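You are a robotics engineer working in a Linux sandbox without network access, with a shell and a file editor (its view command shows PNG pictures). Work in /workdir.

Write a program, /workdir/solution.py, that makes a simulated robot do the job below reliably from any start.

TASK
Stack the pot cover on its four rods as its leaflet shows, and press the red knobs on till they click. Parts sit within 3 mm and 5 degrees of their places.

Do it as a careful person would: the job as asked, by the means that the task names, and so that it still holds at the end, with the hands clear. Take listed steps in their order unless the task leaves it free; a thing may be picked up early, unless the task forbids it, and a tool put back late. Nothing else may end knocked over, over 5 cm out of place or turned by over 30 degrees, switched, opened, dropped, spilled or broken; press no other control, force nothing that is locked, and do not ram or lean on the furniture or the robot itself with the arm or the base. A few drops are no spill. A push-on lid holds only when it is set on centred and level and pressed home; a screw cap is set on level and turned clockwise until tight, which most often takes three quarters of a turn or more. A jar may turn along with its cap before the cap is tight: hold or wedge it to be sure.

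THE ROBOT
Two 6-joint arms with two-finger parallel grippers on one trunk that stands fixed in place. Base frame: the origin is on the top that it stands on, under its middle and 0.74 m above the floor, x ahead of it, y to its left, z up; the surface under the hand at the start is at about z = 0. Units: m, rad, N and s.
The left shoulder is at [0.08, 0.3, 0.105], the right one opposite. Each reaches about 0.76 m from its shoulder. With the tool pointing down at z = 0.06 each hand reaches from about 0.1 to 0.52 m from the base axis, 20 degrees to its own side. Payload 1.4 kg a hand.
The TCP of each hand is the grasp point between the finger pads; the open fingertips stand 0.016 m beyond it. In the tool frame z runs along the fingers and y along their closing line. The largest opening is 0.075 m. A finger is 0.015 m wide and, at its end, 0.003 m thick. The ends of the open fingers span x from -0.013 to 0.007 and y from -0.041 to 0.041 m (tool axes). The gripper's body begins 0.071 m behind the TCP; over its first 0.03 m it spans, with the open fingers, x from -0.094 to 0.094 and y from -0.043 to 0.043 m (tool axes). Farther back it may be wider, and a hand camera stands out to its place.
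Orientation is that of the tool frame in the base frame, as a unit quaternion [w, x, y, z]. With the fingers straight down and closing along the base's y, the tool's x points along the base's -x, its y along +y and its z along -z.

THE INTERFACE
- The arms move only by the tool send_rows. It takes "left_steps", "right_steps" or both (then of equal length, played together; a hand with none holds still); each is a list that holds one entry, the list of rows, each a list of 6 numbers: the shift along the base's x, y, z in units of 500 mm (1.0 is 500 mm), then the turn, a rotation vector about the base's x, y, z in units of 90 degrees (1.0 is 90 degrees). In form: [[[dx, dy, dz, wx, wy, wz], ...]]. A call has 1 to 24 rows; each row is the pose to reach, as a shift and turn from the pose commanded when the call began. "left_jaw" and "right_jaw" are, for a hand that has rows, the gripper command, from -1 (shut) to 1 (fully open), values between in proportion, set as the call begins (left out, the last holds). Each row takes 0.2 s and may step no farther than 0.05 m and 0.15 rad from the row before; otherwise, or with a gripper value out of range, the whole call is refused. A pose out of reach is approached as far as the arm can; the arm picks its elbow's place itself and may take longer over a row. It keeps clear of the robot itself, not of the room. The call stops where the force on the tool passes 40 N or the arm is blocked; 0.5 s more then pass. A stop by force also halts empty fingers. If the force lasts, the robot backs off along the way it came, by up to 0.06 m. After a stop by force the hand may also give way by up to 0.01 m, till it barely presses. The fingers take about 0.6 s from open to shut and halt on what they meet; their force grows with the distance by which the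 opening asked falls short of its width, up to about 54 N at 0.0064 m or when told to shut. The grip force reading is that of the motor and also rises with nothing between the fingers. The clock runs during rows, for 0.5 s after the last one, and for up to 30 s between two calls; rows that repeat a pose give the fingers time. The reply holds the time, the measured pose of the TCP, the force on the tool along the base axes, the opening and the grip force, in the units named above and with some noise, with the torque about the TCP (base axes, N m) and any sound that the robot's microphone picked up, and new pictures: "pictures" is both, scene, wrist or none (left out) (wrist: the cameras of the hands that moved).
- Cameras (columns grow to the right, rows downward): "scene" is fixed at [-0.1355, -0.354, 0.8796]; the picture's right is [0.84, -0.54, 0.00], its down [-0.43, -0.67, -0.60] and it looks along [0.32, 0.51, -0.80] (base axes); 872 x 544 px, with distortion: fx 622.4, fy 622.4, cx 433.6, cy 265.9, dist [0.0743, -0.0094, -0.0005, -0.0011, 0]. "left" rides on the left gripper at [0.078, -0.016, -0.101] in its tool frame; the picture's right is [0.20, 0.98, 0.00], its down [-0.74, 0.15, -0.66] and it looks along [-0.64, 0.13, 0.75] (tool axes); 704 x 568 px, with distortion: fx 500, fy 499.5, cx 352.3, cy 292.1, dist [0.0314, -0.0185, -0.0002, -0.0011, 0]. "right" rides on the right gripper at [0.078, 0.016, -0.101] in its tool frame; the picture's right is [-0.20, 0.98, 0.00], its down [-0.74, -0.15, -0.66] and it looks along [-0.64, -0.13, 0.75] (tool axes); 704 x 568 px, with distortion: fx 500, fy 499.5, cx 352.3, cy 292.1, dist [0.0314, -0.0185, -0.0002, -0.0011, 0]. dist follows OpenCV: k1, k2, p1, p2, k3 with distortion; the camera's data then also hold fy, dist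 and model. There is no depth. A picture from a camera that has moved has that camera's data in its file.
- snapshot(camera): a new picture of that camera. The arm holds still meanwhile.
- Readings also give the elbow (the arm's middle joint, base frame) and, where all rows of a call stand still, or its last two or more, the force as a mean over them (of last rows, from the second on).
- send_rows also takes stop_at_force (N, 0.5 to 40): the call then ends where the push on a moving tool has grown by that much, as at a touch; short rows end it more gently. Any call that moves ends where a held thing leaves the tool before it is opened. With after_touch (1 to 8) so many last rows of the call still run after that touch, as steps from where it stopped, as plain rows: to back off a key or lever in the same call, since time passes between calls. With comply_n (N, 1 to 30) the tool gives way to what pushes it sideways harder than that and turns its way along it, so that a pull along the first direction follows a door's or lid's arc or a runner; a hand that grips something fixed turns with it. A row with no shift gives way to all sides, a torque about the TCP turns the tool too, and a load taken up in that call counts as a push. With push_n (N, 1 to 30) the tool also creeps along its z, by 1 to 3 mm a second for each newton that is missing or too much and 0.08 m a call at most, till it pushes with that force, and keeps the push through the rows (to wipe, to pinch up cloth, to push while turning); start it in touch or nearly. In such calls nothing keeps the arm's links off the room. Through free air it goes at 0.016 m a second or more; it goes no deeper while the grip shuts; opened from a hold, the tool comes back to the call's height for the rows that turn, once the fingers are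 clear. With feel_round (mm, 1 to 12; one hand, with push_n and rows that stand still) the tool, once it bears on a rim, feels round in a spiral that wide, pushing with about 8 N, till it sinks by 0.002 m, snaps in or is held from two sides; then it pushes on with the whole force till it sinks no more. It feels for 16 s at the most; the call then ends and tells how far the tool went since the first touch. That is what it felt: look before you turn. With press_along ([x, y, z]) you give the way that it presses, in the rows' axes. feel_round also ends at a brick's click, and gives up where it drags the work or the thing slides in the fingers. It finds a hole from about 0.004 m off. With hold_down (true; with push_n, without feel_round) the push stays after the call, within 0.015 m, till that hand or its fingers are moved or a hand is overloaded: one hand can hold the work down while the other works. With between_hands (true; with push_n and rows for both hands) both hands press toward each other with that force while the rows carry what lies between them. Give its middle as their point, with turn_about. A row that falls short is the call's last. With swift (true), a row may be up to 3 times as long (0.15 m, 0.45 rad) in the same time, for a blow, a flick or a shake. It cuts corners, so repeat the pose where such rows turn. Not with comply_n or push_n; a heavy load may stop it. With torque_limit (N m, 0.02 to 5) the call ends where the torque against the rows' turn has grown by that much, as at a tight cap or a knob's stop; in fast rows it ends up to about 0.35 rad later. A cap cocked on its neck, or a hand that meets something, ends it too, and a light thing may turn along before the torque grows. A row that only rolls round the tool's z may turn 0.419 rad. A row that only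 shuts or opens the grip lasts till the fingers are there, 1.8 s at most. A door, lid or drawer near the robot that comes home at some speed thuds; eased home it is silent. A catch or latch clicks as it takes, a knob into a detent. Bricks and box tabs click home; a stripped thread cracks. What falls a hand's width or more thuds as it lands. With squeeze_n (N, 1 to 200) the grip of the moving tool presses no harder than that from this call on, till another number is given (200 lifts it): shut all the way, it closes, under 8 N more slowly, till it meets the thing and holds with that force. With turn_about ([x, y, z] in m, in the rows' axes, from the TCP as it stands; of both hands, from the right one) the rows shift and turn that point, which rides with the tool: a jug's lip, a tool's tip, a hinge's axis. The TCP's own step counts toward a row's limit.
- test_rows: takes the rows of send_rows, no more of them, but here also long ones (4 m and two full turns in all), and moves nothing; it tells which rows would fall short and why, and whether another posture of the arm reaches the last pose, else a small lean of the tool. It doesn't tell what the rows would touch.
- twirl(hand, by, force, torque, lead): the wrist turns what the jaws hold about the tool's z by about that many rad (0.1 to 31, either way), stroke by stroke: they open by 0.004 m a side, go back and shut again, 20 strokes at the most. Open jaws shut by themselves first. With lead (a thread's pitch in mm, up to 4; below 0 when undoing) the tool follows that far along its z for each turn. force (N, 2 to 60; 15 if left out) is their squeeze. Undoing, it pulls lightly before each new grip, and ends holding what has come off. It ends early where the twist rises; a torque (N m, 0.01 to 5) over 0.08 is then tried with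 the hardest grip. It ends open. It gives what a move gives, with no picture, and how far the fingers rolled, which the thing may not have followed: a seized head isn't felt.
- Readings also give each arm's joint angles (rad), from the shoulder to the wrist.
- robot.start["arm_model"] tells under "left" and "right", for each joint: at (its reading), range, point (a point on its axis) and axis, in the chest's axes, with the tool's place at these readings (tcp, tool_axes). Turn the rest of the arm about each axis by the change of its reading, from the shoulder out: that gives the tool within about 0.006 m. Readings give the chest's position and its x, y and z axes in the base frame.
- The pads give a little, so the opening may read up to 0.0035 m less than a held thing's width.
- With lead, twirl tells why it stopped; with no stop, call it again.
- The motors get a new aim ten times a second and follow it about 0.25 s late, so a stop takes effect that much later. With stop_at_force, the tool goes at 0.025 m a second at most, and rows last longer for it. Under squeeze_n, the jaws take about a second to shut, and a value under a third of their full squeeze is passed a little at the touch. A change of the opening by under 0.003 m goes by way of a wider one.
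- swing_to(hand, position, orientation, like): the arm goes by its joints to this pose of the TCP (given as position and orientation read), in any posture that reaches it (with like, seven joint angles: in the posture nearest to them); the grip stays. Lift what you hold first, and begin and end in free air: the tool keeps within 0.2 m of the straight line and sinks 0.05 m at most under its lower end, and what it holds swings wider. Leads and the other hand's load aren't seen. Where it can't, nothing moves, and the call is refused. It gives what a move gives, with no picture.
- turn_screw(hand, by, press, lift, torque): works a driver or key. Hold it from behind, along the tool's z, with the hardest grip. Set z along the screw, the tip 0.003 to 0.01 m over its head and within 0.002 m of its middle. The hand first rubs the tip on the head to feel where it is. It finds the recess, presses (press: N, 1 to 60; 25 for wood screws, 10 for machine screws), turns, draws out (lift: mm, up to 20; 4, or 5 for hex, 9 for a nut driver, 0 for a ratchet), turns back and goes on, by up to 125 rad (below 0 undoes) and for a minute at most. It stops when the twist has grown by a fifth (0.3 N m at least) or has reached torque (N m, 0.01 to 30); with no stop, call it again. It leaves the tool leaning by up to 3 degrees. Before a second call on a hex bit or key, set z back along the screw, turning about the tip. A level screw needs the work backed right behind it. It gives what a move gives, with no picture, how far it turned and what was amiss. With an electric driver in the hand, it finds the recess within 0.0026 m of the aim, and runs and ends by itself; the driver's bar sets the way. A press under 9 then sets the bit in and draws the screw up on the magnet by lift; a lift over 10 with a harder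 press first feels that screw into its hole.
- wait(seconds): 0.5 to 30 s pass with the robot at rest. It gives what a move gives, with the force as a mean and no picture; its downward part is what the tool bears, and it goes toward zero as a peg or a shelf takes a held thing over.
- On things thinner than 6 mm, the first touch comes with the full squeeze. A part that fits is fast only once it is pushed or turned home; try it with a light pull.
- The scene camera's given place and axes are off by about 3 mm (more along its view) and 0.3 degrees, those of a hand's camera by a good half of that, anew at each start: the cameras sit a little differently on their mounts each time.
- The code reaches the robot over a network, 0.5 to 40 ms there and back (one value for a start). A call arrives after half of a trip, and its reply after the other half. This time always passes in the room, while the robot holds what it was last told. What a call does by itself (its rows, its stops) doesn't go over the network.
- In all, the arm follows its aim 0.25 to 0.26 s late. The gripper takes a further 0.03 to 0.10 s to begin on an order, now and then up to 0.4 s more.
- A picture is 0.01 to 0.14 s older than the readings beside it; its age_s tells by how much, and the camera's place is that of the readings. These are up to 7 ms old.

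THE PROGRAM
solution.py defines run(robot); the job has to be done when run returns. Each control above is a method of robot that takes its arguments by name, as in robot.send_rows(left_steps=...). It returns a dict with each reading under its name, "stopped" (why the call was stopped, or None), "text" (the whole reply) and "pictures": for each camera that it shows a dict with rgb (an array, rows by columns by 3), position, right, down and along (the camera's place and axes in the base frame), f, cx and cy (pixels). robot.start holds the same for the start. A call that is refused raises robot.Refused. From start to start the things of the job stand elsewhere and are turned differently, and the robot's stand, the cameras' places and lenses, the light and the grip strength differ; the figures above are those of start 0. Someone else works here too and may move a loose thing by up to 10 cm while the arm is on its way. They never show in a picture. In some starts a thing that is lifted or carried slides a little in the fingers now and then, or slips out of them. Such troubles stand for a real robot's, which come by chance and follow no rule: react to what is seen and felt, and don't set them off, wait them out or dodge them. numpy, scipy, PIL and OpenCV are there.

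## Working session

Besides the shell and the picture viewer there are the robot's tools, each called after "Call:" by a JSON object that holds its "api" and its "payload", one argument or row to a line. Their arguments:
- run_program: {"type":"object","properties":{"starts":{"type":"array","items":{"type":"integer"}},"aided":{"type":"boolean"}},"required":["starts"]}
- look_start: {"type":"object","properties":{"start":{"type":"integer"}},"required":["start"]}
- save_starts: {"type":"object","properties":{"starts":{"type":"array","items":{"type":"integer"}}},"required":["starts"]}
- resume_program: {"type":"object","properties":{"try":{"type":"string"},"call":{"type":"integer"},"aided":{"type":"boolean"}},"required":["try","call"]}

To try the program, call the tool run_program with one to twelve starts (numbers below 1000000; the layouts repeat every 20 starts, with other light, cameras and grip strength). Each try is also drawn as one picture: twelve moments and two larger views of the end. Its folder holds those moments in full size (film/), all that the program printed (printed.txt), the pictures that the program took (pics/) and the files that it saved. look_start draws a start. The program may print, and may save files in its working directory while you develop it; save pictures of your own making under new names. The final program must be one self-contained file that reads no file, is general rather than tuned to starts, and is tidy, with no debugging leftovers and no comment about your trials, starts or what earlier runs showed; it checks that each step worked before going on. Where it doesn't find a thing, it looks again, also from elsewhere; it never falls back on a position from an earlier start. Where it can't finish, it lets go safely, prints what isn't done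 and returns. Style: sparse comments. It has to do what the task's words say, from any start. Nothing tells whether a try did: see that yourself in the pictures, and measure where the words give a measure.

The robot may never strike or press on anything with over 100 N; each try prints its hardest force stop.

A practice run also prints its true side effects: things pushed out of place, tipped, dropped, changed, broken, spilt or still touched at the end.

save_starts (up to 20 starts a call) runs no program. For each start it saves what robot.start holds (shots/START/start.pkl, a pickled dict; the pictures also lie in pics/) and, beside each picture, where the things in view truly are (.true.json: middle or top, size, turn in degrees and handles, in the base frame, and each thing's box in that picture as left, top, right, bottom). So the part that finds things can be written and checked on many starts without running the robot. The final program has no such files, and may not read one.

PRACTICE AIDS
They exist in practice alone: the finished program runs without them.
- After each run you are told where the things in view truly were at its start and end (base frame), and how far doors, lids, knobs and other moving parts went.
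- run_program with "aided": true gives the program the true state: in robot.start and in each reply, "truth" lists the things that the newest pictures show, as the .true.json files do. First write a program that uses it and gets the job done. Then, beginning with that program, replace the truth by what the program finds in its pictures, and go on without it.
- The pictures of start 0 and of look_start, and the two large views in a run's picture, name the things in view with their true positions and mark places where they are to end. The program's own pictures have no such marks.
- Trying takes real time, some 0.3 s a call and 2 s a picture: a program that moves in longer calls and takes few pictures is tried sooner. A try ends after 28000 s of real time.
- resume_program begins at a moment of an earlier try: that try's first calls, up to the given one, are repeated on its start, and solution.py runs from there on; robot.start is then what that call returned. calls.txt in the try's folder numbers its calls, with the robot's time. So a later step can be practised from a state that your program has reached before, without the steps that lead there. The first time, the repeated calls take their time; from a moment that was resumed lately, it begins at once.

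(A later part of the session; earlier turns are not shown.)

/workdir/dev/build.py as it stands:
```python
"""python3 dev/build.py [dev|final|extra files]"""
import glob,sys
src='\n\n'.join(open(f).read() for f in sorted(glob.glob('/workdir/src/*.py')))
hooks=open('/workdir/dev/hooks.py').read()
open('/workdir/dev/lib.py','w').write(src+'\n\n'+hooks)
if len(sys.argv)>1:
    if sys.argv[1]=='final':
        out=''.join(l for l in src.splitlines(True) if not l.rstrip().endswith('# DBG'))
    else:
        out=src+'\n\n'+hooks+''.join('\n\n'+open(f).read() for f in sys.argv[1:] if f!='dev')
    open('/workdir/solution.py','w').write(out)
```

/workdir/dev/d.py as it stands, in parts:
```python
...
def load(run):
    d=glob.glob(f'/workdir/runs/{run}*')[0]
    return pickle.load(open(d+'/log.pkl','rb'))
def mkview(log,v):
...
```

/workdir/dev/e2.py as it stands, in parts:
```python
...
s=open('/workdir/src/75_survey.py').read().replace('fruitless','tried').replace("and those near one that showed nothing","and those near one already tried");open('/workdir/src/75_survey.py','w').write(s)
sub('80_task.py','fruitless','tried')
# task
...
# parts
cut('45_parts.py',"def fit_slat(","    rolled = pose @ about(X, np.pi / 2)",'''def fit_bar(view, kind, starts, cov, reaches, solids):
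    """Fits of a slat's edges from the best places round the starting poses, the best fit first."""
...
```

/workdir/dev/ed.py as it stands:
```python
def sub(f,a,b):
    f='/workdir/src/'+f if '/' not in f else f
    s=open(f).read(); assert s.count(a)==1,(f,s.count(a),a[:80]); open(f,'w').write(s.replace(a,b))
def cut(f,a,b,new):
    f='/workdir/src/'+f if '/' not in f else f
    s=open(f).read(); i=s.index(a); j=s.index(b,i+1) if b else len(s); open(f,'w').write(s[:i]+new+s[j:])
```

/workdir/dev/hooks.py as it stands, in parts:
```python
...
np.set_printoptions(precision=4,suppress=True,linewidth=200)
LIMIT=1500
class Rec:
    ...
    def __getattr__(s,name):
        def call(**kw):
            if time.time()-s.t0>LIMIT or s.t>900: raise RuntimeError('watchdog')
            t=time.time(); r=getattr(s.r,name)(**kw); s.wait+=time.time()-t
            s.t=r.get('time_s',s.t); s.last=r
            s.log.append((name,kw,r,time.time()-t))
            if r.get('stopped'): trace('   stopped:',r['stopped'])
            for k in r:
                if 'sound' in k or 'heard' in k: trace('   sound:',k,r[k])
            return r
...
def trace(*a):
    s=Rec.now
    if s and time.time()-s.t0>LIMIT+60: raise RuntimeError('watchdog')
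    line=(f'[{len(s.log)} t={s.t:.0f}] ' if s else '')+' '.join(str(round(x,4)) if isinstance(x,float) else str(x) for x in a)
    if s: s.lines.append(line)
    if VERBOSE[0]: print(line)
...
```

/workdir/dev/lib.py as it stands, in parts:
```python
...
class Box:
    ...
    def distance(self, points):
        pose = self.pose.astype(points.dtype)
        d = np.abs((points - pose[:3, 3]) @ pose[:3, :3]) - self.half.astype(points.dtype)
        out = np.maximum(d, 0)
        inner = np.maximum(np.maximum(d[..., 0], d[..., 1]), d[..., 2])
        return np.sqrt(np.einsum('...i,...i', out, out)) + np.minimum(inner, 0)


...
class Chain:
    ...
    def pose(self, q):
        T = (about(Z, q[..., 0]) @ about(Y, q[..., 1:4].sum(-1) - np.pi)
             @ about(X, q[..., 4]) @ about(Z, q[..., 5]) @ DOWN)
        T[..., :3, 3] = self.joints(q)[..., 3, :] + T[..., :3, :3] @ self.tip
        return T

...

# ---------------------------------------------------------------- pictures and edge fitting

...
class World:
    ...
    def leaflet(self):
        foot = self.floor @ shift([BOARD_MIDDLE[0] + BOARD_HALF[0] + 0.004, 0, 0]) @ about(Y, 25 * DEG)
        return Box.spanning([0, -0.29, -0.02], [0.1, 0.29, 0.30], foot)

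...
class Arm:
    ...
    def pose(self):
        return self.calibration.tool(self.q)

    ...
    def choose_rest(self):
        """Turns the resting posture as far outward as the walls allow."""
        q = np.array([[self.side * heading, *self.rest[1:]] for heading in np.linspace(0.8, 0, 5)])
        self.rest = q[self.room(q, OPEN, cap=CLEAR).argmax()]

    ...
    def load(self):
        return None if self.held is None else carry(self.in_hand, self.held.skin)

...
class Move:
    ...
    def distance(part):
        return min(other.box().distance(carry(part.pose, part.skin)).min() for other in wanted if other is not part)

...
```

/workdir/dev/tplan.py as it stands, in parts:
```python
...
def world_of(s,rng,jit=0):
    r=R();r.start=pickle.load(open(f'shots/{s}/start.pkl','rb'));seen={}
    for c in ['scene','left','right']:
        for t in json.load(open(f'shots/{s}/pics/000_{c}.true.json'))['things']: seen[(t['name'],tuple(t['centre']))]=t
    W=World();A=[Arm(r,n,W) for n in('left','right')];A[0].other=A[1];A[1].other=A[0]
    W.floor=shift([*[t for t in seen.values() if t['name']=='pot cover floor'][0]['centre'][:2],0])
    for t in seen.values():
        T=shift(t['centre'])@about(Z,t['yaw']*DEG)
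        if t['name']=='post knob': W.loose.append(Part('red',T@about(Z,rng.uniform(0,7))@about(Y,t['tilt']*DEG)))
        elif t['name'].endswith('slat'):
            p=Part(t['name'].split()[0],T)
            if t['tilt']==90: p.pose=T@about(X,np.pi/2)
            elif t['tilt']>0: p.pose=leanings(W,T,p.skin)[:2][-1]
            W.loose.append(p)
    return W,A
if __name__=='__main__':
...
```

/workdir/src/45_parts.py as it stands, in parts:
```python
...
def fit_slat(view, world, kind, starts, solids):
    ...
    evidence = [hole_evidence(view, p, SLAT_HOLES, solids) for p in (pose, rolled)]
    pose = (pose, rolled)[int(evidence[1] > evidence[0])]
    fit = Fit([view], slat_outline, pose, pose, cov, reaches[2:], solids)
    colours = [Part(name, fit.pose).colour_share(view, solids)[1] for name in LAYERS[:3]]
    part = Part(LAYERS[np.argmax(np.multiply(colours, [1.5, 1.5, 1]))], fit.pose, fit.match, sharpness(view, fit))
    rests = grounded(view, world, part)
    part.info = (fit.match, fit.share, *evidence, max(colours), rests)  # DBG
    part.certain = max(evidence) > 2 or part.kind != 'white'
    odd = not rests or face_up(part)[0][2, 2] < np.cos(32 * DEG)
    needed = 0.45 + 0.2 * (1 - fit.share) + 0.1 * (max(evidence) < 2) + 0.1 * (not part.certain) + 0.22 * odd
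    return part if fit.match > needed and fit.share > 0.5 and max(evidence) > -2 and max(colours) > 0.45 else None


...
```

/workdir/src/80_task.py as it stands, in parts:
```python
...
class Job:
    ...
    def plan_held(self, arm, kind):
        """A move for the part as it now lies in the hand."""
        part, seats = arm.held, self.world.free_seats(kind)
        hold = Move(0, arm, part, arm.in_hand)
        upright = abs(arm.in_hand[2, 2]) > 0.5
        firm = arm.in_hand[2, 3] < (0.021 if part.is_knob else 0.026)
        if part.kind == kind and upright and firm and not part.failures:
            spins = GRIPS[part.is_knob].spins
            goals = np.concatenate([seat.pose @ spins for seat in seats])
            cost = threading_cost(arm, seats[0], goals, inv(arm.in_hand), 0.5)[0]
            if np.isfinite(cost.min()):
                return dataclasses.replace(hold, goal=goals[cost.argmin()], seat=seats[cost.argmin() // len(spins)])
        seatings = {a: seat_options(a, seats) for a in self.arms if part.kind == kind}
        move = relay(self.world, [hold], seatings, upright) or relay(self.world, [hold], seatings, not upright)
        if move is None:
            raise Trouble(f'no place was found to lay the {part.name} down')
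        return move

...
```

View /tmp/m.png

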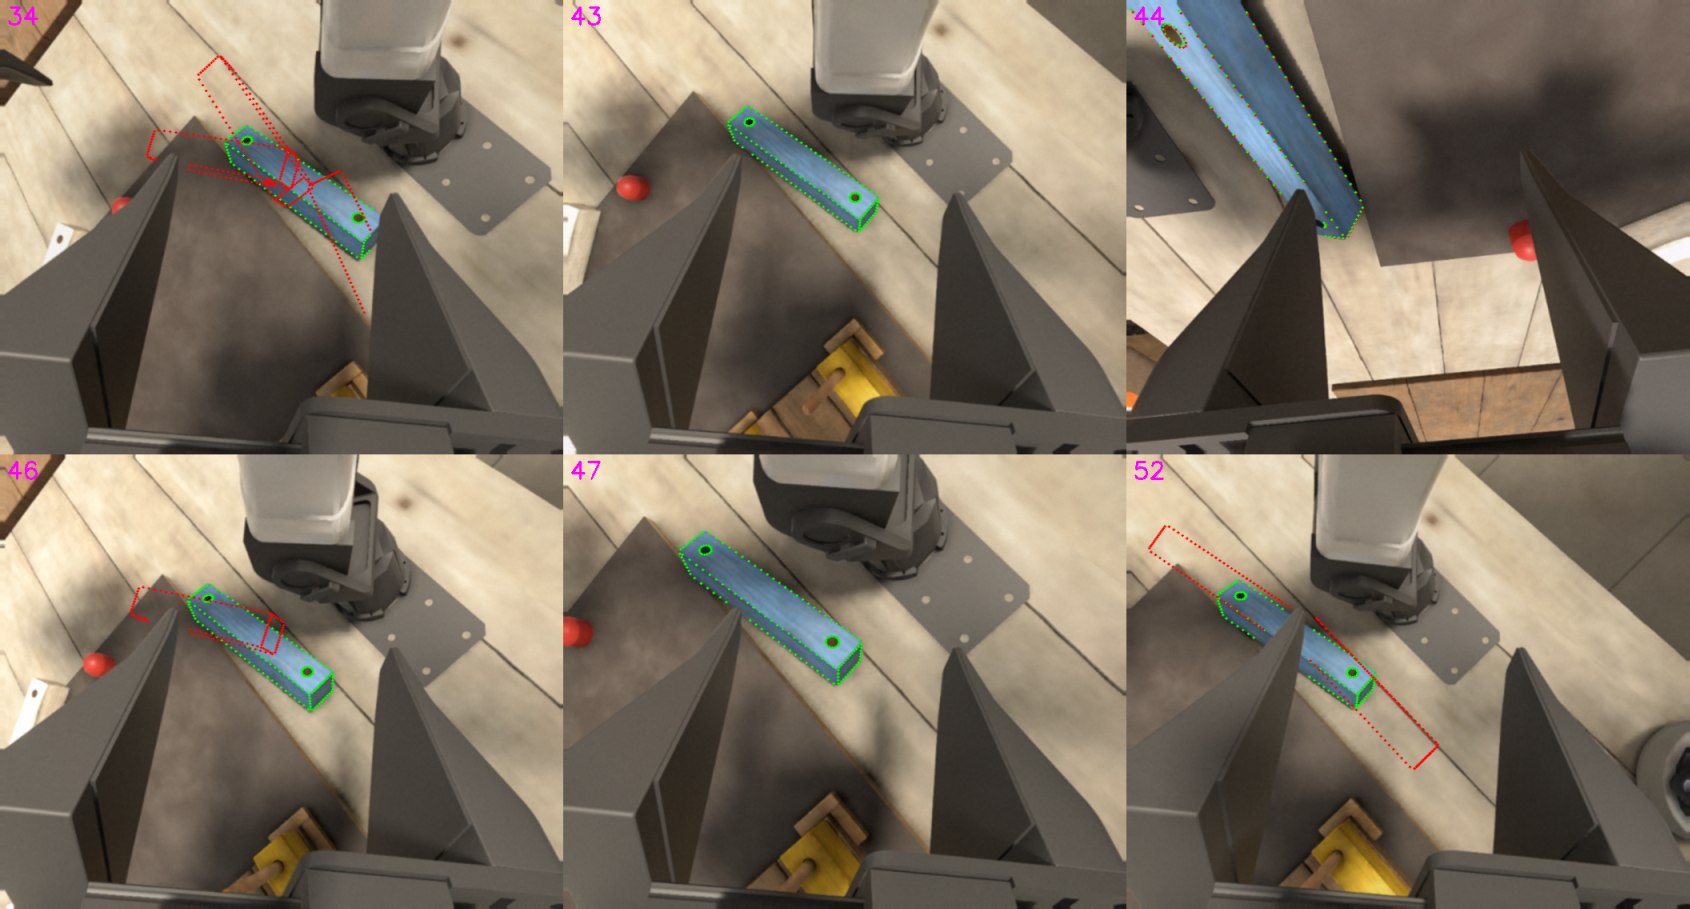

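```bash
cd /workdir && python3 - <<'E'
import sys;sys.path.insert(0,'dev')
from ed import *
sub('/workdir/dev/tplan.py',"    return W,A","    for a in A: a.choose_rest()\n    return W,A")
E
export OMP_NUM_THREADS=1 OPENBLAS_NUM_THREADS=1; (cd dev; timeout 560 python3 tdet.py 009_start25 008 009_start27 007 > /tmp/a.txt 2>&1) & timeout 560 python3 dev/mock.py "[7,17,5,0,14,12,10,6]" > /tmp/b.txt 2>&1; wait; grep -v "MISS.*px 0\.[0-9]" /tmp/a.txt | cut -c1-190; cat /tmp/b.txt
```

```text
009_start25/2 OFF blue [ 174.  -320.3   24. ] yaw 105 tilt 31 m 0.62 s 0.62 d=[4.4 4.1 4. ] true tilt 28 [ 0.62  0.82  0.   -7.65  1.    1.  ]
009_start25/2 MISS white [ 453.6 -440.4   27. ] tilt 0 share 0.92 px 1.0
009_start25/13 FALSE white [ 516.  -277.8   32.2] yaw 95 tilt 30 m 0.79 s 0.36 [  0.79   0.54   0.   -10.     0.67   1.  ]
009_start25/14 FALSE white [ 521.9 -214.6   27.2] yaw 92 tilt 30 m 0.77 s 0.49 [  0.77   0.61   0.   -10.     0.87   1.  ]
009_start25/56 FALSE white [ 532.9 -312.4   24.4] yaw 88 tilt 69 m 0.80 s 0.96 [  0.8    0.89 -20.     0.     0.99   1.  ]
009_start25 found,false,off,miss,time [145.      3.      1.     23.    132.527]
008/23 MISS red [128.8   4.8  12. ] tilt 105 share 1.00 px 2.9
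008/40 OFF white [145.  511.5  15. ] yaw 91 tilt 0 m 0.93 s 1.83 d=[ 2.2  2.7 -0. ] true tilt 180 [ 0.93  1.   18.52  0.    0.96  1.  ]
008/41 OFF white [145.  510.   15.1] yaw 92 tilt 0 m 0.77 s 0.69 d=[2.1 1.2 0.1] true tilt 180 [ 0.77  0.52 10.    0.    0.99  1.  ]
008/61 OFF red [433.3 -86.5  24.8] yaw -31 tilt 96 m 0.52 s 0.57 d=[-7.5  1.7 -1.2] true tilt 0 [0.52 0.61 0.08 0.99 1.  ]
008 found,false,off,miss,time [65.      0.      3.      1.     82.3212]
009_start27/8 OFF white [413.9 388.2  27.1] yaw -1 tilt 0 m 0.69 s 1.19 d=[-4.1 -0.1  0.1] true tilt 0 [ 0.69  1.   12.06  0.    0.89  1.  ]
009_start27 found,false,off,miss,time [64.      0.      1.      0.     74.4273]
007 found,false,off,miss,time [77.      0.      0.      0.     68.6783]
7 10 sim 312 cpu 36 pics 71 [] []
17 10 sim 372 cpu 34 pics 77 [] []
5 10 sim 371 cpu 35 pics 77 ['touch -4'] []
0 10 sim 423 cpu 47 pics 80 ['touch -4'] []
14 10 sim 328 cpu 34 pics 71 [] []
12 10 sim 348 cpu 35 pics 72 [] []
10 10 sim 388 cpu 51 pics 77 [] []
6 10 sim 343 cpu 50 pics 71 ['touch -4'] []
```

```bash
cd /workdir && python3 - <<'E'
import sys;sys.path.insert(0,'dev')
from ed import *
sub('45_parts.py',"""    odd = not rests or""","""    if not part.certain and world.leaflet().distance(part.pose[:3, 3]) < 0.03:
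        return None
    odd = not rests or""")
E
python3 dev/build.py; export OMP_NUM_THREADS=1 OPENBLAS_NUM_THREADS=1; (timeout 560 python3 dev/mock.py "[5,7]" v > /tmp/a.txt 2>&1) & timeout 560 python3 dev/mock.py "range(40,50)" > /tmp/b.txt 2>&1; wait; grep -B6 -A2 TOUCH /tmp/a.txt | grep -v "found\|look"| cut -c1-170 | head -30; grep "rescue\|plan" /tmp/a.txt | tail -28 | cut -c1-170; cat /tmp/b.txt
```

```text
[148 t=218]   in hand 0.8 1 [0.  0.2 0.  0.  0.  5.1]
[149 t=219]    sound: heard 
[150 t=221]    sound: heard 
[150 t=221]   ease [ 0.   0.  -0.  -0.  -0.  -0.1] [0 0 0]
[150 t=221] TOUCH -0.004
[151 t=221]    sound: heard 
[152 t=223]    sound: heard 
[228 t=313] plan ('left', 'red [134. 184.  13.] yaw 85 tilt 90 m 0.80 s 1.38', 'relay', 'lean', -70, array([ 1.8,  0. , 11.1]), 6.8, array([250. ,  90. ,  30.2]))
[231 t=323] plan ('left', 'red [134. 184.  13.] yaw 85 tilt 90 m 0.80 s 2.77', 'relay', 'lean', -70, array([ 1.8,  0. , 11.1]), 6.1, array([250. ,  90. ,  30.2]))
[243 t=339] plan ('right', 'red [250.   90.   25.5] yaw -150 tilt 0 m 0.80 s 0.40', 'seat', 'lean', 20, array([-3.4,  0. ,  8.7]), 1.3, array([ 379. , -164. ,  131.3]))
[247 t=351] plan ('right', 'red [250.   90.   25.5] yaw 15 tilt 0 m 0.80 s 2.87', 'seat', 'lean', 20, array([-3.4,  0. ,  8.7]), 0.6, array([ 379. , -164. ,  131.3]))
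[22 t=43] rescue red [186. 287.  14.] yaw 136 tilt 0 m 0.80 s 2.12 6.9458 4.1861
[22 t=43] plan ('left', 'red [186. 287.  14.] yaw 136 tilt 0 m 0.80 s 2.12', 'relay', 'lean', 0, array([-2.,  0., 17.]), 4.2, array([280. ,  90. ,  25.5]))
[25 t=51] rescue red [186. 287.  14.] yaw 136 tilt 0 m 0.80 s 0.88 6.9458 4.1861
[25 t=51] plan ('left', 'red [186. 287.  14.] yaw 136 tilt 0 m 0.80 s 0.88', 'relay', 'lean', 0, array([-2.,  0., 17.]), 4.2, array([280. ,  90. ,  25.5]))
[37 t=69] plan ('left', 'yellow [212. 394.  27.] yaw -11 tilt 0 m 0.80 s 0.86', 'seat', 'lean', 14, array([-1.8,  0. , 13.7]), 0.8, array([379. , 250. ,  42.8]))
[39 t=74] plan ('left', 'yellow [212. 394.  27.] yaw -11 tilt 0 m 0.80 s 1.96', 'seat', 'lean', 14, array([-1.8,  0. , 13.7]), 0.8, array([379. , 250. ,  42.8]))
[56 t=99] plan ('left', 'yellow [ 374. -104.   27.] yaw 7 tilt 0 m 0.80 s 0.77', 'seat', 'lean', 24, array([-0.3,  0. , 13.2]), 2.0, array([251. , 250. ,  42.8]))
[58 t=103] plan ('left', 'yellow [ 374. -104.   27.] yaw 7 tilt 0 m 0.80 s 2.08', 'seat', 'lean', 24, array([-0.3,  0. , 13.2]), 2.0, array([251. , 250. ,  42.8]))
[75 t=127] plan ('left', 'blue [244. 531.  27.] yaw -69 tilt 0 m 0.80 s 0.81', 'seat', 'lean', 14, array([-4.,  0.,  5.]), -0.5, array([315. , 314. ,  72.8]))
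[78 t=135] plan ('left', 'blue [244. 531.  27.] yaw -69 tilt 0 m 0.80 s 2.19', 'seat', 'lean', 14, array([-4.,  0.,  5.]), -0.5, array([315. , 314. ,  72.8]))
[95 t=157] plan ('left', 'blue [167.  132.   22.2] yaw 120 tilt 8 m 0.80 s 0.58', 'seat', 'lean', 8, array([10.9,  0. ,  2.9]), 1.6, array([315. , 186. ,  72.8]))
[97 t=160] plan ('left', 'blue [167.  132.   22.2] yaw 120 tilt 8 m 0.80 s 2.14', 'seat', 'lean', 8, array([10.9,  0. ,  2.9]), 1.6, array([315. , 186. ,  72.8]))
[114 t=182] plan ('left', 'white [418. 390.  27.] yaw 179 tilt 0 m 0.80 s 0.80', 'seat', 'lean', 14, array([-4.,  0.,  5.]), 0.5, array([379. , 250. , 102.8]))
[116 t=185] plan ('left', 'white [418. 390.  27.] yaw 179 tilt 0 m 0.80 s 2.12', 'seat', 'lean', 14, array([-4.,  0.,  5.]), 0.5, array([379. , 250. , 102.8]))
[133 t=207] plan ('left', 'white [445. -16.  27.] yaw 12 tilt 0 m 0.80 s 0.72', 'seat', 'lean', 24, array([-4.,  0.,  5.]), 1.5, array([251. , 250. , 102.8]))
[135 t=210] plan ('left', 'white [445. -16.  27.] yaw 12 tilt 0 m 0.80 s 2.08', 'seat', 'lean', 24, array([-4.,  0.,  5.]), 1.5, array([251. , 250. , 102.8]))
[152 t=231] plan ('left', 'red [209. -11.  26.] yaw 157 tilt 0 m 0.80 s 0.72', 'seat', 'lean', 20, array([-3.4,  0. ,  5.7]), 0.3, array([251. , 186. , 131.3]))
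[154 t=234] plan ('left', 'red [209. -11.  26.] yaw 157 tilt 0 m 0.80 s 2.72', 'seat', 'lean', 20, array([-3.4,  0. ,  5.7]), 0.3, array([251. , 186. , 131.3]))
[170 t=250] plan ('left', 'red [280.1  89.9  25.5] yaw 45 tilt 0 m 0.80 s 1.58', 'seat', 'lean', 20, array([-3.4,  0. ,  8.7]), 0.5, array([251. , 314. , 131.3]))
[172 t=253] plan ('left', 'red [280.1  89.9  25.5] yaw 45 tilt 0 m 0.80 s 2.67', 'seat', 'lean', 20, array([-3.4,  0. ,  8.7]), 0.5, array([251. , 314. , 131.3]))
[188 t=270] plan ('left', 'red [169. 511.  14.] yaw 7 tilt 0 m 0.80 s 0.81', 'seat', 'lean', 20, array([-3.4,  0. ,  8.7]), 0.5, array([379. , 314. , 131.3]))
[190 t=273] plan ('left', 'red [169. 511.  14.] yaw 7 tilt 0 m 0.80 s 2.72', 'seat', 'lean', 20, array([-3.4,  0. ,  8.7]), 0.5, array([379. , 314. , 131.3]))
[206 t=290] plan ('left', 'red [450. 180.  26.] yaw -76 tilt 0 m 0.80 s 1.62', 'seat', 'lean', 10, array([-2.7,  0. ,  8.6]), 1.1, array([379. , 186. , 131.3]))
[208 t=293] plan ('left', 'red [450. 180.  26.] yaw -76 tilt 0 m 0.80 s 1.74', 'seat', 'lean', 10, array([-2.7,  0. ,  8.6]), 1.1, array([379. , 186. , 131.3]))
40 10 sim 410 cpu 46 pics 84 [] ['the knob is no longer where it was seen.', 'the knob is not where it was seen.', 'the knob has left the fingers.', 'the knob is not where it was seen.']
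41 10 sim 321 cpu 28 pics 71 [] ['the knob has left the fingers.']
42 10 sim 339 cpu 29 pics 71 [] ['the blue slat is no longer where it was seen.', 'the blue slat is not where it was seen.']
43 10 sim 365 cpu 30 pics 81 ['touch -4', 'touch -4'] ['the blue slat has left the fingers.', 'the blue slat has left the fingers.', 'the white slat is not where it was seen.']
44 10 sim 338 cpu 27 pics 72 [] ['the blue slat is no longer where it was seen.', 'the knob is not where it was seen.']
45 10 sim 349 cpu 30 pics 78 ['touch -5'] ['the knob is not where it was seen.', 'the knob is not where it was seen.']
46 10 sim 405 cpu 60 pics 83 ['touch -5'] ['the blue slat has left the fingers.', 'the knob has left the fingers.']
47 10 sim 383 cpu 38 pics 84 [] ['the yellow slat has left the fingers.', 'the blue slat has left the fingers.', 'the blue slat has left the fingers.']
48 10 sim 336 cpu 31 pics 73 [] ['the yellow slat is not where it was seen.', 'the yellow slat has left the fingers.']
49 10 sim 375 cpu 32 pics 80 [] ['the knob has left the fingers.', 'the knob has left the fingers.']
```

```bash
cd /workdir && ls runs/009_start27/pics | head -12; du -sh runs; df -h /workdir | tail -1; python3 - <<'E'
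import sys;sys.path.insert(0,'dev')
from ed import *
sub('80_task.py',"(0.021 if part.is_knob","(0.014 if part.is_knob")
import pickle,cv2,numpy as np
st,log,views=pickle.load(open('runs/009_start27/log.pkl','rb'))
for i,l in enumerate(log[:12]): print(i,l[0],list(l[2]['pictures']),[list(p) for p in l[2]['pictures'].values()][:1])
E
```

```text
000_left.json
000_left.png
000_right.json
000_right.png
000_scene.json
000_scene.png
001_scene.json
001_scene.png
004_scene.json
004_scene.png
007_left.json
007_left.png
762M	runs
/dev/vda        252G  2.4G   79G   3% /
0 snapshot ['scene'] [['position', 'right', 'down', 'along', 'f', 'cx', 'cy', 'fy', 'dist', 'model', 'age_s', 'rgb']]
1 send_rows [] []
2 send_rows [] []
3 snapshot ['scene'] [['position', 'right', 'down', 'along', 'f', 'cx', 'cy', 'fy', 'dist', 'model', 'age_s', 'rgb']]
4 send_rows [] []
5 send_rows ['left'] [['position', 'right', 'down', 'along', 'f', 'cx', 'cy', 'fy', 'dist', 'model', 'age_s', 'rgb']]
6 send_rows [] []
7 send_rows [] []
8 send_rows ['left'] [['position', 'right', 'down', 'along', 'f', 'cx', 'cy', 'fy', 'dist', 'model', 'age_s', 'rgb']]
9 send_rows [] []
10 send_rows [] []
11 send_rows ['left'] [['position', 'right', 'down', 'along', 'f', 'cx', 'cy', 'fy', 'dist', 'model', 'age_s', 'rgb']]
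```

```bash
cd /workdir && python3 - <<'E'
import sys;sys.path.insert(0,'dev')
from ed import *
import pickle,cv2,numpy as np,glob
st,log,views=pickle.load(open('runs/009_start27/log.pkl','rb'))
for cam in ('left','right','scene'):
    F=sorted(glob.glob(f'runs/009_start27/pics/*_{cam}.png'))[1:];P=[l[2]['pictures'][cam] for l in log if cam in l[2]['pictures']]
    print(len(F),len(P),[ (cv2.imread(f)[...,::-1]==p['rgb']).all() for f,p in list(zip(F,P))[-2:]])
sub('/workdir/dev/hooks.py',"LIMIT=1500","LIMIT=6000")
sub('/workdir/dev/hooks.py',"s.log.append((name,kw,r,time.time()-t))","s.log.append((name,kw,{**r,'pictures':{c:{k:v for k,v in p.items() if k!='rgb'} for c,p in r['pictures'].items()}},time.time()-t))\n            for l in r.get('text','').split('\\n'):\n                if 'leant' in l or 'out of reach' in l: trace('   NOTE:',l)")
sub('/workdir/dev/hooks.py',"if 'sound' in k or 'heard' in k:","if ('sound' in k or 'heard' in k) and r[k]:")
sub('/workdir/dev/d.py',"    return pickle.load(open(d+'/log.pkl','rb'))","""    st,log,views=pickle.load(open(d+'/log.pkl','rb'))
    for cam in ('left','right','scene'):
        F=sorted(glob.glob(f'{d}/pics/*_{cam}.png'))[1:];P=[l[2]['pictures'][cam] for l in log if cam in l[2]['pictures']]
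        for f,p in zip(F,P):
            if 'rgb' not in p: p['rgb']=cv2.imread(f)[...,::-1].copy()
    return st,log,views""")
E
python3 dev/build.py dev
```

```text
69 69 [np.True_, np.True_]
4 4 [np.True_, np.True_]
2 2 [np.True_, np.True_]
```

Call:
{"api": "run_program", "payload": {
  "starts": [45,34,37,30],
  "aided": true
}}

```text
start 45: the program ran to its end; ended at 728 s after 359 calls; force stops 0; side effects: none; picture: runs/011_start45/film.png
truly, at the start (base frame, m): yellow slat middle [0.395, 0.125, 0.027], turned 0.0 degrees; yellow slat middle [0.312, -0.213, 0.027], turned 0.0 degrees; blue slat middle [0.444, 0.244, 0.027], turned -28.0 degrees; blue slat middle [0.167, -0.328, 0.02], turned 102.0 degrees; white slat middle [0.156, 0.074, 0.014], turned 93.0 degrees; white slat middle [0.451, -0.444, 0.027], turned -151.0 degrees; post knob middle [0.482, -0.052, 0.026], turned -154.0 degrees; post knob middle [0.134, 0.184, 0.013], turned 121.0 degrees; post knob middle [0.491, -0.168, 0.026], turned -133.0 degrees; post knob middle [0.319, -0.451, 0.026], turned 130.0 degrees; slat board middle [0.36, -0.1, 0.01], turned -90.0 degrees; pot cover floor middle [0.315, -0.1, 0.071], turned -90.0 degrees; pot cover leaflet middle [0.644, -0.107, 0.133], turned -89.0 degrees
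truly, at the end (base frame, m): yellow slat middle [0.252, -0.101, 0.043], turned -90.0 degrees; yellow slat middle [0.379, -0.101, 0.043], turned 90.0 degrees; blue slat middle [0.315, -0.037, 0.073], turned 0.0 degrees; blue slat middle [0.316, -0.164, 0.073], turned 180.0 degrees; white slat middle [0.251, -0.1, 0.103], turned 90.0 degrees; white slat middle [0.38, -0.101, 0.103], turned -90.0 degrees; post knob middle [0.379, -0.036, 0.132], turned -160.0 degrees; post knob middle [0.379, -0.164, 0.132], turned 57.0 degrees; post knob middle [0.251, -0.165, 0.132], turned -123.0 degrees; post knob middle [0.251, -0.037, 0.132], turned -104.0 degrees; pot cover floor middle [0.315, -0.1, 0.071], turned -90.0 degrees; slat board middle [0.36, -0.1, 0.01], turned -90.0 degrees
Trouble: the blue slat is not where it was seen.
Trouble: no white slat was found.
Trouble: no white slat was found.
Trouble: no white slat was found.
Trouble: no white slat was found.
Trouble: no white slat was found.
Trouble: no white slat was found.
The pot cover is stacked.
real 1353 waiting 1208 sim 728 calls 359 views 111

start 34: the program ran to its end; ended at 732 s after 464 calls; force stops 0; side effects: none; picture: runs/011_start34/film.png
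truly, at the start (base frame, m): yellow slat middle [0.178, 0.096, 0.02], turned -87.0 degrees; yellow slat middle [0.483, -0.487, 0.027], turned 144.0 degrees; blue slat middle [0.358, 0.208, 0.027], turned 162.0 degrees; blue slat middle [0.164, -0.433, 0.022], turned -115.0 degrees; white slat middle [0.421, -0.287, 0.027], turned 1.0 degrees; post knob middle [0.324, -0.007, 0.026], turned 62.0 degrees; post knob middle [0.348, -0.389, 0.026], turned -68.0 degrees; post knob middle [0.156, -0.081, 0.014], turned 103.0 degrees; slat board middle [0.36, -0.15, 0.01], turned -90.0 degrees; pot cover floor middle [0.315, -0.15, 0.071], turned -90.0 degrees; pot cover leaflet middle [0.643, -0.123, 0.133], turned -93.0 degrees
truly, at the end (base frame, m): yellow slat middle [0.251, -0.15, 0.043], turned -90.0 degrees; yellow slat middle [0.379, -0.151, 0.043], turned -90.0 degrees; blue slat middle [0.316, -0.086, 0.073], turned -180.0 degrees; blue slat middle [0.316, -0.215, 0.073], turned 0.0 degrees; white slat middle [0.379, -0.151, 0.103], turned -90.0 degrees; white slat middle [0.251, -0.151, 0.103], turned 90.0 degrees; post knob middle [0.278, -0.001, 0.026], turned -35.0 degrees; post knob middle [0.251, -0.086, 0.132], turned 47.0 degrees; post knob middle [0.127, -0.062, 0.014], turned 23.0 degrees; pot cover floor middle [0.316, -0.15, 0.071], turned -90.0 degrees; slat board middle [0.36, -0.15, 0.01], turned -90.0 degrees
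Trouble: the knob does not go over the rod tips.
Trouble: the knob does not go over the rod tips.
Trouble: the knob does not go over the rod tips.
Trouble: the knob does not go over the rod tips.
Trouble: the knob does not go over the rod tips.
Trouble: the knob does not go over the rod tips.
Trouble: the knob does not go over the rod tips.
Not done: still to be put on: knob, knob, knob.
real 1646 waiting 1499 sim 732 calls 464 views 136

start 37: the program ran to its end; ended at 680 s after 374 calls; force stops 0; side effects: none; picture: runs/011_start37/film.png
truly, at the start (base frame, m): yellow slat middle [0.461, 0.134, 0.027], turned 100.0 degrees; yellow slat middle [0.415, -0.501, 0.027], turned -102.0 degrees; blue slat middle [0.336, 0.181, 0.027], turned -24.0 degrees; blue slat middle [0.395, -0.31, 0.027], turned 0.0 degrees; white slat middle [0.395, 0.01, 0.027], turned 0.0 degrees; white slat middle [0.172, -0.466, 0.023], turned -121.0 degrees; post knob middle [0.129, -0.034, 0.012], turned 49.0 degrees; post knob middle [0.168, 0.087, 0.014], turned -156.0 degrees; post knob middle [0.287, -0.486, 0.026], turned -83.0 degrees; post knob middle [0.184, -0.334, 0.014], turned 27.0 degrees; slat board middle [0.36, -0.15, 0.01], turned -90.0 degrees; pot cover floor middle [0.315, -0.15, 0.071], turned -90.0 degrees; pot cover leaflet middle [0.641, -0.12, 0.133], turned -92.0 degrees
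truly, at the end (base frame, m): yellow slat middle [0.379, -0.149, 0.043], turned 90.0 degrees; yellow slat middle [0.251, -0.149, 0.043], turned 90.0 degrees; blue slat middle [0.315, -0.086, 0.073], turned 0.0 degrees; blue slat middle [0.315, -0.214, 0.073], turned 0.0 degrees; white slat middle [0.252, -0.15, 0.103], turned -90.0 degrees; white slat middle [0.379, -0.149, 0.103], turned 90.0 degrees; post knob middle [0.251, -0.214, 0.132], turned 91.0 degrees; post knob middle [0.251, -0.086, 0.132], turned -71.0 degrees; post knob middle [0.379, -0.086, 0.132], turned 21.0 degrees; post knob middle [0.379, -0.214, 0.132], turned -1.0 degrees; pot cover floor middle [0.315, -0.15, 0.071], turned -90.0 degrees; slat board middle [0.36, -0.15, 0.01], turned -90.0 degrees
Trouble: the yellow slat has left the fingers.
Trouble: the knob is not where it was seen.
The pot cover is stacked.
real 1343 waiting 1198 sim 680 calls 374 views 98

start 30: the program ran to its end; ended at 537 s after 299 calls; force stops 0; side effects: none; picture: runs/011_start30/film.png
truly, at the start (base frame, m): yellow slat middle [0.395, 0.075, 0.027], turned 0.0 degrees; yellow slat middle [0.409, -0.48, 0.027], turned 65.0 degrees; blue slat middle [0.328, 0.165, 0.027], turned -25.0 degrees; blue slat middle [0.463, -0.197, 0.027], turned -97.0 degrees; white slat middle [0.346, -0.022, 0.027], turned 164.0 degrees; white slat middle [0.141, -0.373, 0.014], turned -108.0 degrees; post knob middle [0.216, 0.152, 0.026], turned 148.0 degrees; post knob middle [0.203, -0.067, 0.026], turned 82.0 degrees; post knob middle [0.141, -0.032, 0.013], turned 121.0 degrees; slat board middle [0.36, -0.15, 0.01], turned -90.0 degrees; pot cover floor middle [0.315, -0.15, 0.071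], turned -90.0 degrees; pot cover leaflet middle [0.636, -0.152, 0.133], turned -90.0 degrees
truly, at the end (base frame, m): yellow slat middle [0.378, -0.151, 0.043], turned 90.0 degrees; yellow slat middle [0.251, -0.151, 0.043], turned -90.0 degrees; blue slat middle [0.316, -0.086, 0.073], turned 0.0 degrees; blue slat middle [0.314, -0.215, 0.073], turned 180.0 degrees; white slat middle [0.251, -0.151, 0.103], turned 90.0 degrees; white slat middle [0.379, -0.15, 0.103], turned 90.0 degrees; post knob middle [0.251, -0.214, 0.132], turned 149.0 degrees; pot cover floor middle [0.315, -0.15, 0.071], turned -90.0 degrees; slat board middle [0.36, -0.15, 0.01], turned -90.0 degrees
The pot cover is stacked.
real 1154 waiting 1024 sim 537 calls 299 views 83
```

```bash
cd /workdir; cat dev/theld.py; grep -n "plan.*red" runs/011_start34/trace.txt | head -2; awk '/plan.*red/{f=1} f' runs/011_start34/trace.txt | grep -v "    found\|at grasp\|gripped" | cut -c1-150 | awk '/white|blue|yellow/{n=NR} {a[NR]=$0} END{for(i=n+1;i<n+110;i++) print a[i]}' | tail -92
```

```text
"""Held part's estimated place against the truth, both relative to the floor."""
from d import *
for run in sys.argv[1:]:
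    st,log,views=load(run)
    F=[t for l in log for t in (l[2].get('truth') or []) if t['name']=='pot cover floor']
    print(run,'floor',{(tuple(t['centre']),t['yaw']) for t in F},'est yaw',np.arctan2(views[0]['floor'][1,0],views[0]['floor'][0,0])/DEG)
    for i,v in enumerate(views):
        tr=log[v['call']-1][2].get('truth')
        if not v['held'] or not tr: continue
        T=v['pose']@inv(v['mount'])@v['held'][1]
        f=([t for t in tr if t['name']=='pot cover floor'] or F)[0];f0=np.array(f['centre'])*[1,1,0]
        t=min(tr,key=lambda t:np.linalg.norm(t['centre']-T[:3,3]))
        e=T[:3,3]-v['floor'][:3,3]
        print(i,v['held'][0],mm(e),round(np.arctan2(T[1,0],T[0,0])/DEG,2),mm(T[:2,2]),'true-est',mm(t['centre']-f0-e),t['yaw'],t['tilt'])
188:[154 t=299] plan ('right', 'red [ 348.3 -389.9   25.4] yaw 0 tilt 0 m 0.85 s 1.82', 'seat', 'lean', 20, array([-3.4,  0. ,  5.7]), 0.3, array([250.7, -86.3, 131.3]))
191:[156 t=306] plan ('right', 'red [ 348.7 -390.1   25.7] yaw 0 tilt 0 m 0.84 s 2.17', 'seat', 'lean', 20, array([-3.4,  0. ,  5.7]), 0.2, array([250.7, -86.3, 131.3]))
[171 t=328]   settle [-1.3  0.1 -0.9 -6.1 -4.5 -4.6]
[173 t=330]   ease [-0.4 -2.  -0.8 -8.6  3.9 -0.5] [3.2 3.1 3.1]
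[174 t=330]    sound: heard snap
[174 t=330]   ease [-0.9 -1.2 -3.7 -9.3  8.2  1.2] [ 1.3  1.  12.4]
[174 t=330]   settle [-0.9 -1.2  1.4 -9.1  8.4  1.4]
[177 t=334]   look 51 right True 0.58 [ 0.1 -0.   0.  -1.  -0.9 -1. ]
[177 t=334]   on rods 0.9011 1.0 1.0 [-0.2  0.   1.7  6.4 -5.9  0.1]
[177 t=334] plan ('right', 'red [323.7  -7.5  25.6] yaw 0 tilt 0 m 0.88 s 1.57', 'seat', 'lean', 20, array([-3.4,  0. ,  8.7]), 0.5, array([ 378.4, -2
[179 t=339]   look 52 right False 0 [0. 0. 0. 0. 0. 0.]
[179 t=339] plan ('right', 'red [324.6  -8.5  25.6] yaw 0 tilt 0 m 0.83 s 2.34', 'seat', 'lean', 20, array([-3.4,  0. ,  8.7]), 0.6, array([ 378.4, -2
[181 t=342]   look 53 right False 0 [0. 0. 0. 0. 0. 0.]
[181 t=342]   pre-grasp 0.8953 0.5893 [ 0.1  0.   0.6  1.3 -0.3 -0. ]
[181 t=342]   settle [  0.1   0.9 -13.    4.9  -4.8   3.5]
[182 t=343]   settle [-0.5 -0.5 -0.8 -3.5  4.8 -1.4]
[183 t=345]   ease [ 0.1 -0.8  0.1 -3.2  3.8 -1.5] [-1.  -1.5  0.4]
[187 t=353]   in hand 0.9207 0.5179 [-1.6 -0.4  2.4  0.  25.6 -0. ]
[187 t=353]   look 54 right True 0.8 [ 0.1  0.1  0.  -0.3 -0.3  0.6]
[189 t=356]   in hand 0.7042 0.5179 [-1.3 -0.3  2.4  0.  10.3 -0. ]
[189 t=356]   look 55 right False 0 [0. 0. 0. 0. 0. 0.]
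[191 t=358]   in hand 0.703 0.5179 [-0.  -0.   0.2  0.1 -1.5 -0. ]
[191 t=358]   look 56 right False 0 [0. 0. 0. 0. 0. 0.]
[191 t=358]   settle [ 0.7 -0.7  0.7 -1.3 -0.  -2.8]
[192 t=359]   settle [ 0.4 -0.3  0.5 -1.3 -0.  -0.8]
[193 t=360]    stopped: stopped in row 2 (right hand): the force on the tool changed by as much as was asked; the commanded pose now lies on the row's
[193 t=360]   ease [ 1.1  0.2 -9.9 -1.4  4.1 -0.5] [-2.7 -0.3  0.1]
[196 t=363]   in hand 0.7258 0.5179 [-0.2 -0.1  0.3  0.   7.6 -0. ]
[196 t=363]   look 57 right True 0.86 [-0.1 -0.1 -0.1 -0.   1.3 -0.2]
[198 t=365]   in hand 0.7037 0.5179 [-0.   0.   0.1  0.1 -3.3 -0. ]
[198 t=365]   look 58 right False 0 [0. 0. 0. 0. 0. 0.]
[198 t=365]   settle [-1.7 -0.3  1.2  6.5 -4.5 -4.2]
[199 t=365]   settle [ 0.2  1.2  0.2  3.9 -1.   3.4]
[200 t=366]   settle [ 0.1  0.2 -0.2  0.8  2.3  1.7]
[201 t=368]    stopped: stopped in row 2 (right hand): the force on the tool changed by as much as was asked; the commanded pose now lies on the row's
[201 t=368]   ease [ 0.7  0.4 -9.7 -1.7 11.1 -0.3] [-3.6 -0.4 -0.3]
[204 t=371]   in hand 0.682 0.5179 [ 0.4  0.1 -0.8  0.  -3.8 -0. ]
[204 t=371]   look 59 right True 0.8 [ 0.1 -0.1 -0.  -1.   0.9 -0. ]
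[206 t=374]   in hand 0.7431 0.5179 [-0.2 -0.1  0.3  0.   2.  -0. ]
[206 t=374]   look 60 right False 0 [0. 0. 0. 0. 0. 0.]
[208 t=375]   in hand 0.7033 0.5179 [-0.1 -0.   0.3  0.   4.  -0. ]
[208 t=375]   look 61 right False 0 [0. 0. 0. 0. 0. 0.]
[208 t=375]   settle [ -0.1  -1.2   0.5  -9.9 -13.    6.4]
[209 t=377]   settle [ 0.  -0.1  0.7  1.7 -2.1  0.7]
[210 t=378]    stopped: stopped in row 2 (right hand): the force on the tool changed by as much as was asked; the commanded pose now lies on the row's
[210 t=378]   ease [-0.3  0.6 -9.9  2.9  6.2 -2.2] [1.4 0.9 1.5]
[211 t=380] TROUBLE the knob does not go over the rod tips
[213 t=381]   in hand 0.7236 0.5179 [-0.1 -0.   0.1  0.   5.  -0. ]
[213 t=381]   look 62 right True 0.86 [-0.1  0.1 -0.1 -0.6  0.5  0.8]
[215 t=385]   in hand 0.7481 0.5179 [ 0.9  0.2 -1.5 -0.  -6.8  0. ]
[215 t=385]   look 63 right True 0.66 [-0.  -0.2  0.3 -0.2 -1.6 -0.6]
[217 t=388]   ease [ 0.   0.8 -1.   0.1  3.4 -2.7] [-0.9  0.   1.2]
[219 t=390] plan ('right', 'red [155.8 -81.6  13.7] yaw 0 tilt 0 m 0.71 s 1.58', 'seat', 'lean', 20, array([-3.4,  0. ,  8.7]), 0.6, array([ 378.4, -2
[221 t=396]   look 64 right False 0 [0. 0. 0. 0. 0. 0.]
[221 t=396] plan ('right', 'red [155.9 -81.   13.5] yaw 0 tilt 0 m 0.75 s 2.30', 'seat', 'lean', 20, array([-3.4,  0. ,  8.7]), 0.5, array([ 378.4, -2
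[223 t=400]   look 65 right True 0.59 [-0.1 -0.1 -0.1 -1.7  0.1  0.1]
[223 t=400]   pre-grasp 0.8198 1.0 [ 0.3  0.5 -0.4  1.  -2.4 -0.1]
[223 t=400]   settle [  1.    0.7 -12.    2.3  -0.3   2.3]
[224 t=401]   settle [-0.2 -0.4 -0.5  3.2 -0.1  2.5]
[225 t=402]   ease [-0.2  0.4 -0.7  3.   1.8  3.3] [-0.8  0.   2. ]
[229 t=410]   in hand 0.7531 0.4821 [-2.  -0.3 -0.3  0.   8.7 -0. ]
[229 t=410]   look 66 right True 0.78 [ 0.1  0.1  0.  -0.5 -0.4  0.7]
[231 t=413]   in hand 0.713 0.4821 [-1.6 -0.4  2.8 -0.  13.9  0. ]
[231 t=413]   look 67 right True 0.83 [-0.1 -0.1 -0.1  0.5  1.  -0.7]
[233 t=416]   in hand 0.6772 0.4821 [-0.6 -0.1  1.1  0.   5.1 -0. ]
[233 t=416]   look 68 right False 0 [0. 0. 0. 0. 0. 0.]
[233 t=416]   settle [-0.4  0.8  0.4 -0.2 -6.3  1.4]
[234 t=419]   settle [-0.1 -0.9  0.7  4.6 -1.9 -2.5]
[235 t=420]   settle [-0.2 -0.2  0.1 -0.7  0.9  1. ]
[236 t=421]    stopped: stopped in row 2 (right hand): the force on the tool changed by as much as was asked; the commanded pose now lies on the row's
[236 t=421]   ease [-0.2  0.2 -9.4 -1.   4.7 -0.9] [-3.8 -0.4 -0.8]
[239 t=424]   in hand 0.7062 0.4821 [ 0.2 -0.1 -0.5  0.   4.7 -0. ]
[239 t=424]   look 69 right True 0.84 [-0.   0.1 -0.  -0.7 -0.1  0.8]
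[241 t=425]   in hand 0.6798 0.4821 [ 0.1  0.1 -0.2  0.  -4.9 -0. ]
[241 t=425]   look 70 right False 0 [0. 0. 0. 0. 0. 0.]
[241 t=425]   settle [ 0.1  0.3  0.2 -1.8 -1.4  1.3]
[242 t=427]    stopped: stopped in row 2 (right hand): the force on the tool changed by as much as was asked; the commanded pose now lies on the row's
[242 t=427]   ease [-0.1 -0.2 -9.8 -4.   9.3 -0.7] [-2.8 -1.5 -0.2]
[245 t=430]   in hand 0.6863 0.4821 [ 0.7  0.1 -1.2 -0.  -6.8  0. ]
[245 t=430]   look 71 right True 0.72 [ 0.1 -0.1  0.1  0.5 -0.2 -1. ]
[247 t=433]   in hand 0.6947 0.4821 [-0.3 -0.2  0.5 -0.  -0.3  0. ]
[247 t=433]   look 72 right False 0 [0. 0. 0. 0. 0. 0.]
[249 t=434]   in hand 0.6861 0.4821 [-0.2  0.1  0.4  0.  -3.2 -0. ]
[249 t=434]   look 73 right False 0 [0. 0. 0. 0. 0. 0.]
[249 t=434]   settle [ 0.  -0.5  2.4  2.  -6.8  1.2]
[250 t=435]   settle [-0.4 -0.3  0.1 -0.7  3.8  2.2]
[251 t=437]    stopped: stopped in row 2 (right hand): the force on the tool changed by as much as was asked; the commanded pose now lies on the row's
[251 t=437]   ease [  0.4   0.8 -10.   -3.7  11.2   0.7] [-1.7 -0.7 -0.8]
[252 t=438] TROUBLE the knob does not go over the rod tips
[254 t=439]   in hand 0.6957 0.4821 [-0.1 -0.1  0.1  0.  -1.2 -0. ]
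[254 t=439]   look 74 right True 0.85 [-0.  -0.  -0.   0.2 -0.1 -0.3]
[256 t=444]   in hand 0.882 0.4821 [ 0.7  0.2 -1.3  0.   1.5 -0. ]
[256 t=444]   look 75 right False 0 [0. 0. 0. 0. 0. 0.]
[258 t=447]   ease [-0.   1.   0.3 -3.   2.6 -3.1] [-0.9 -1.4  1.4]
```

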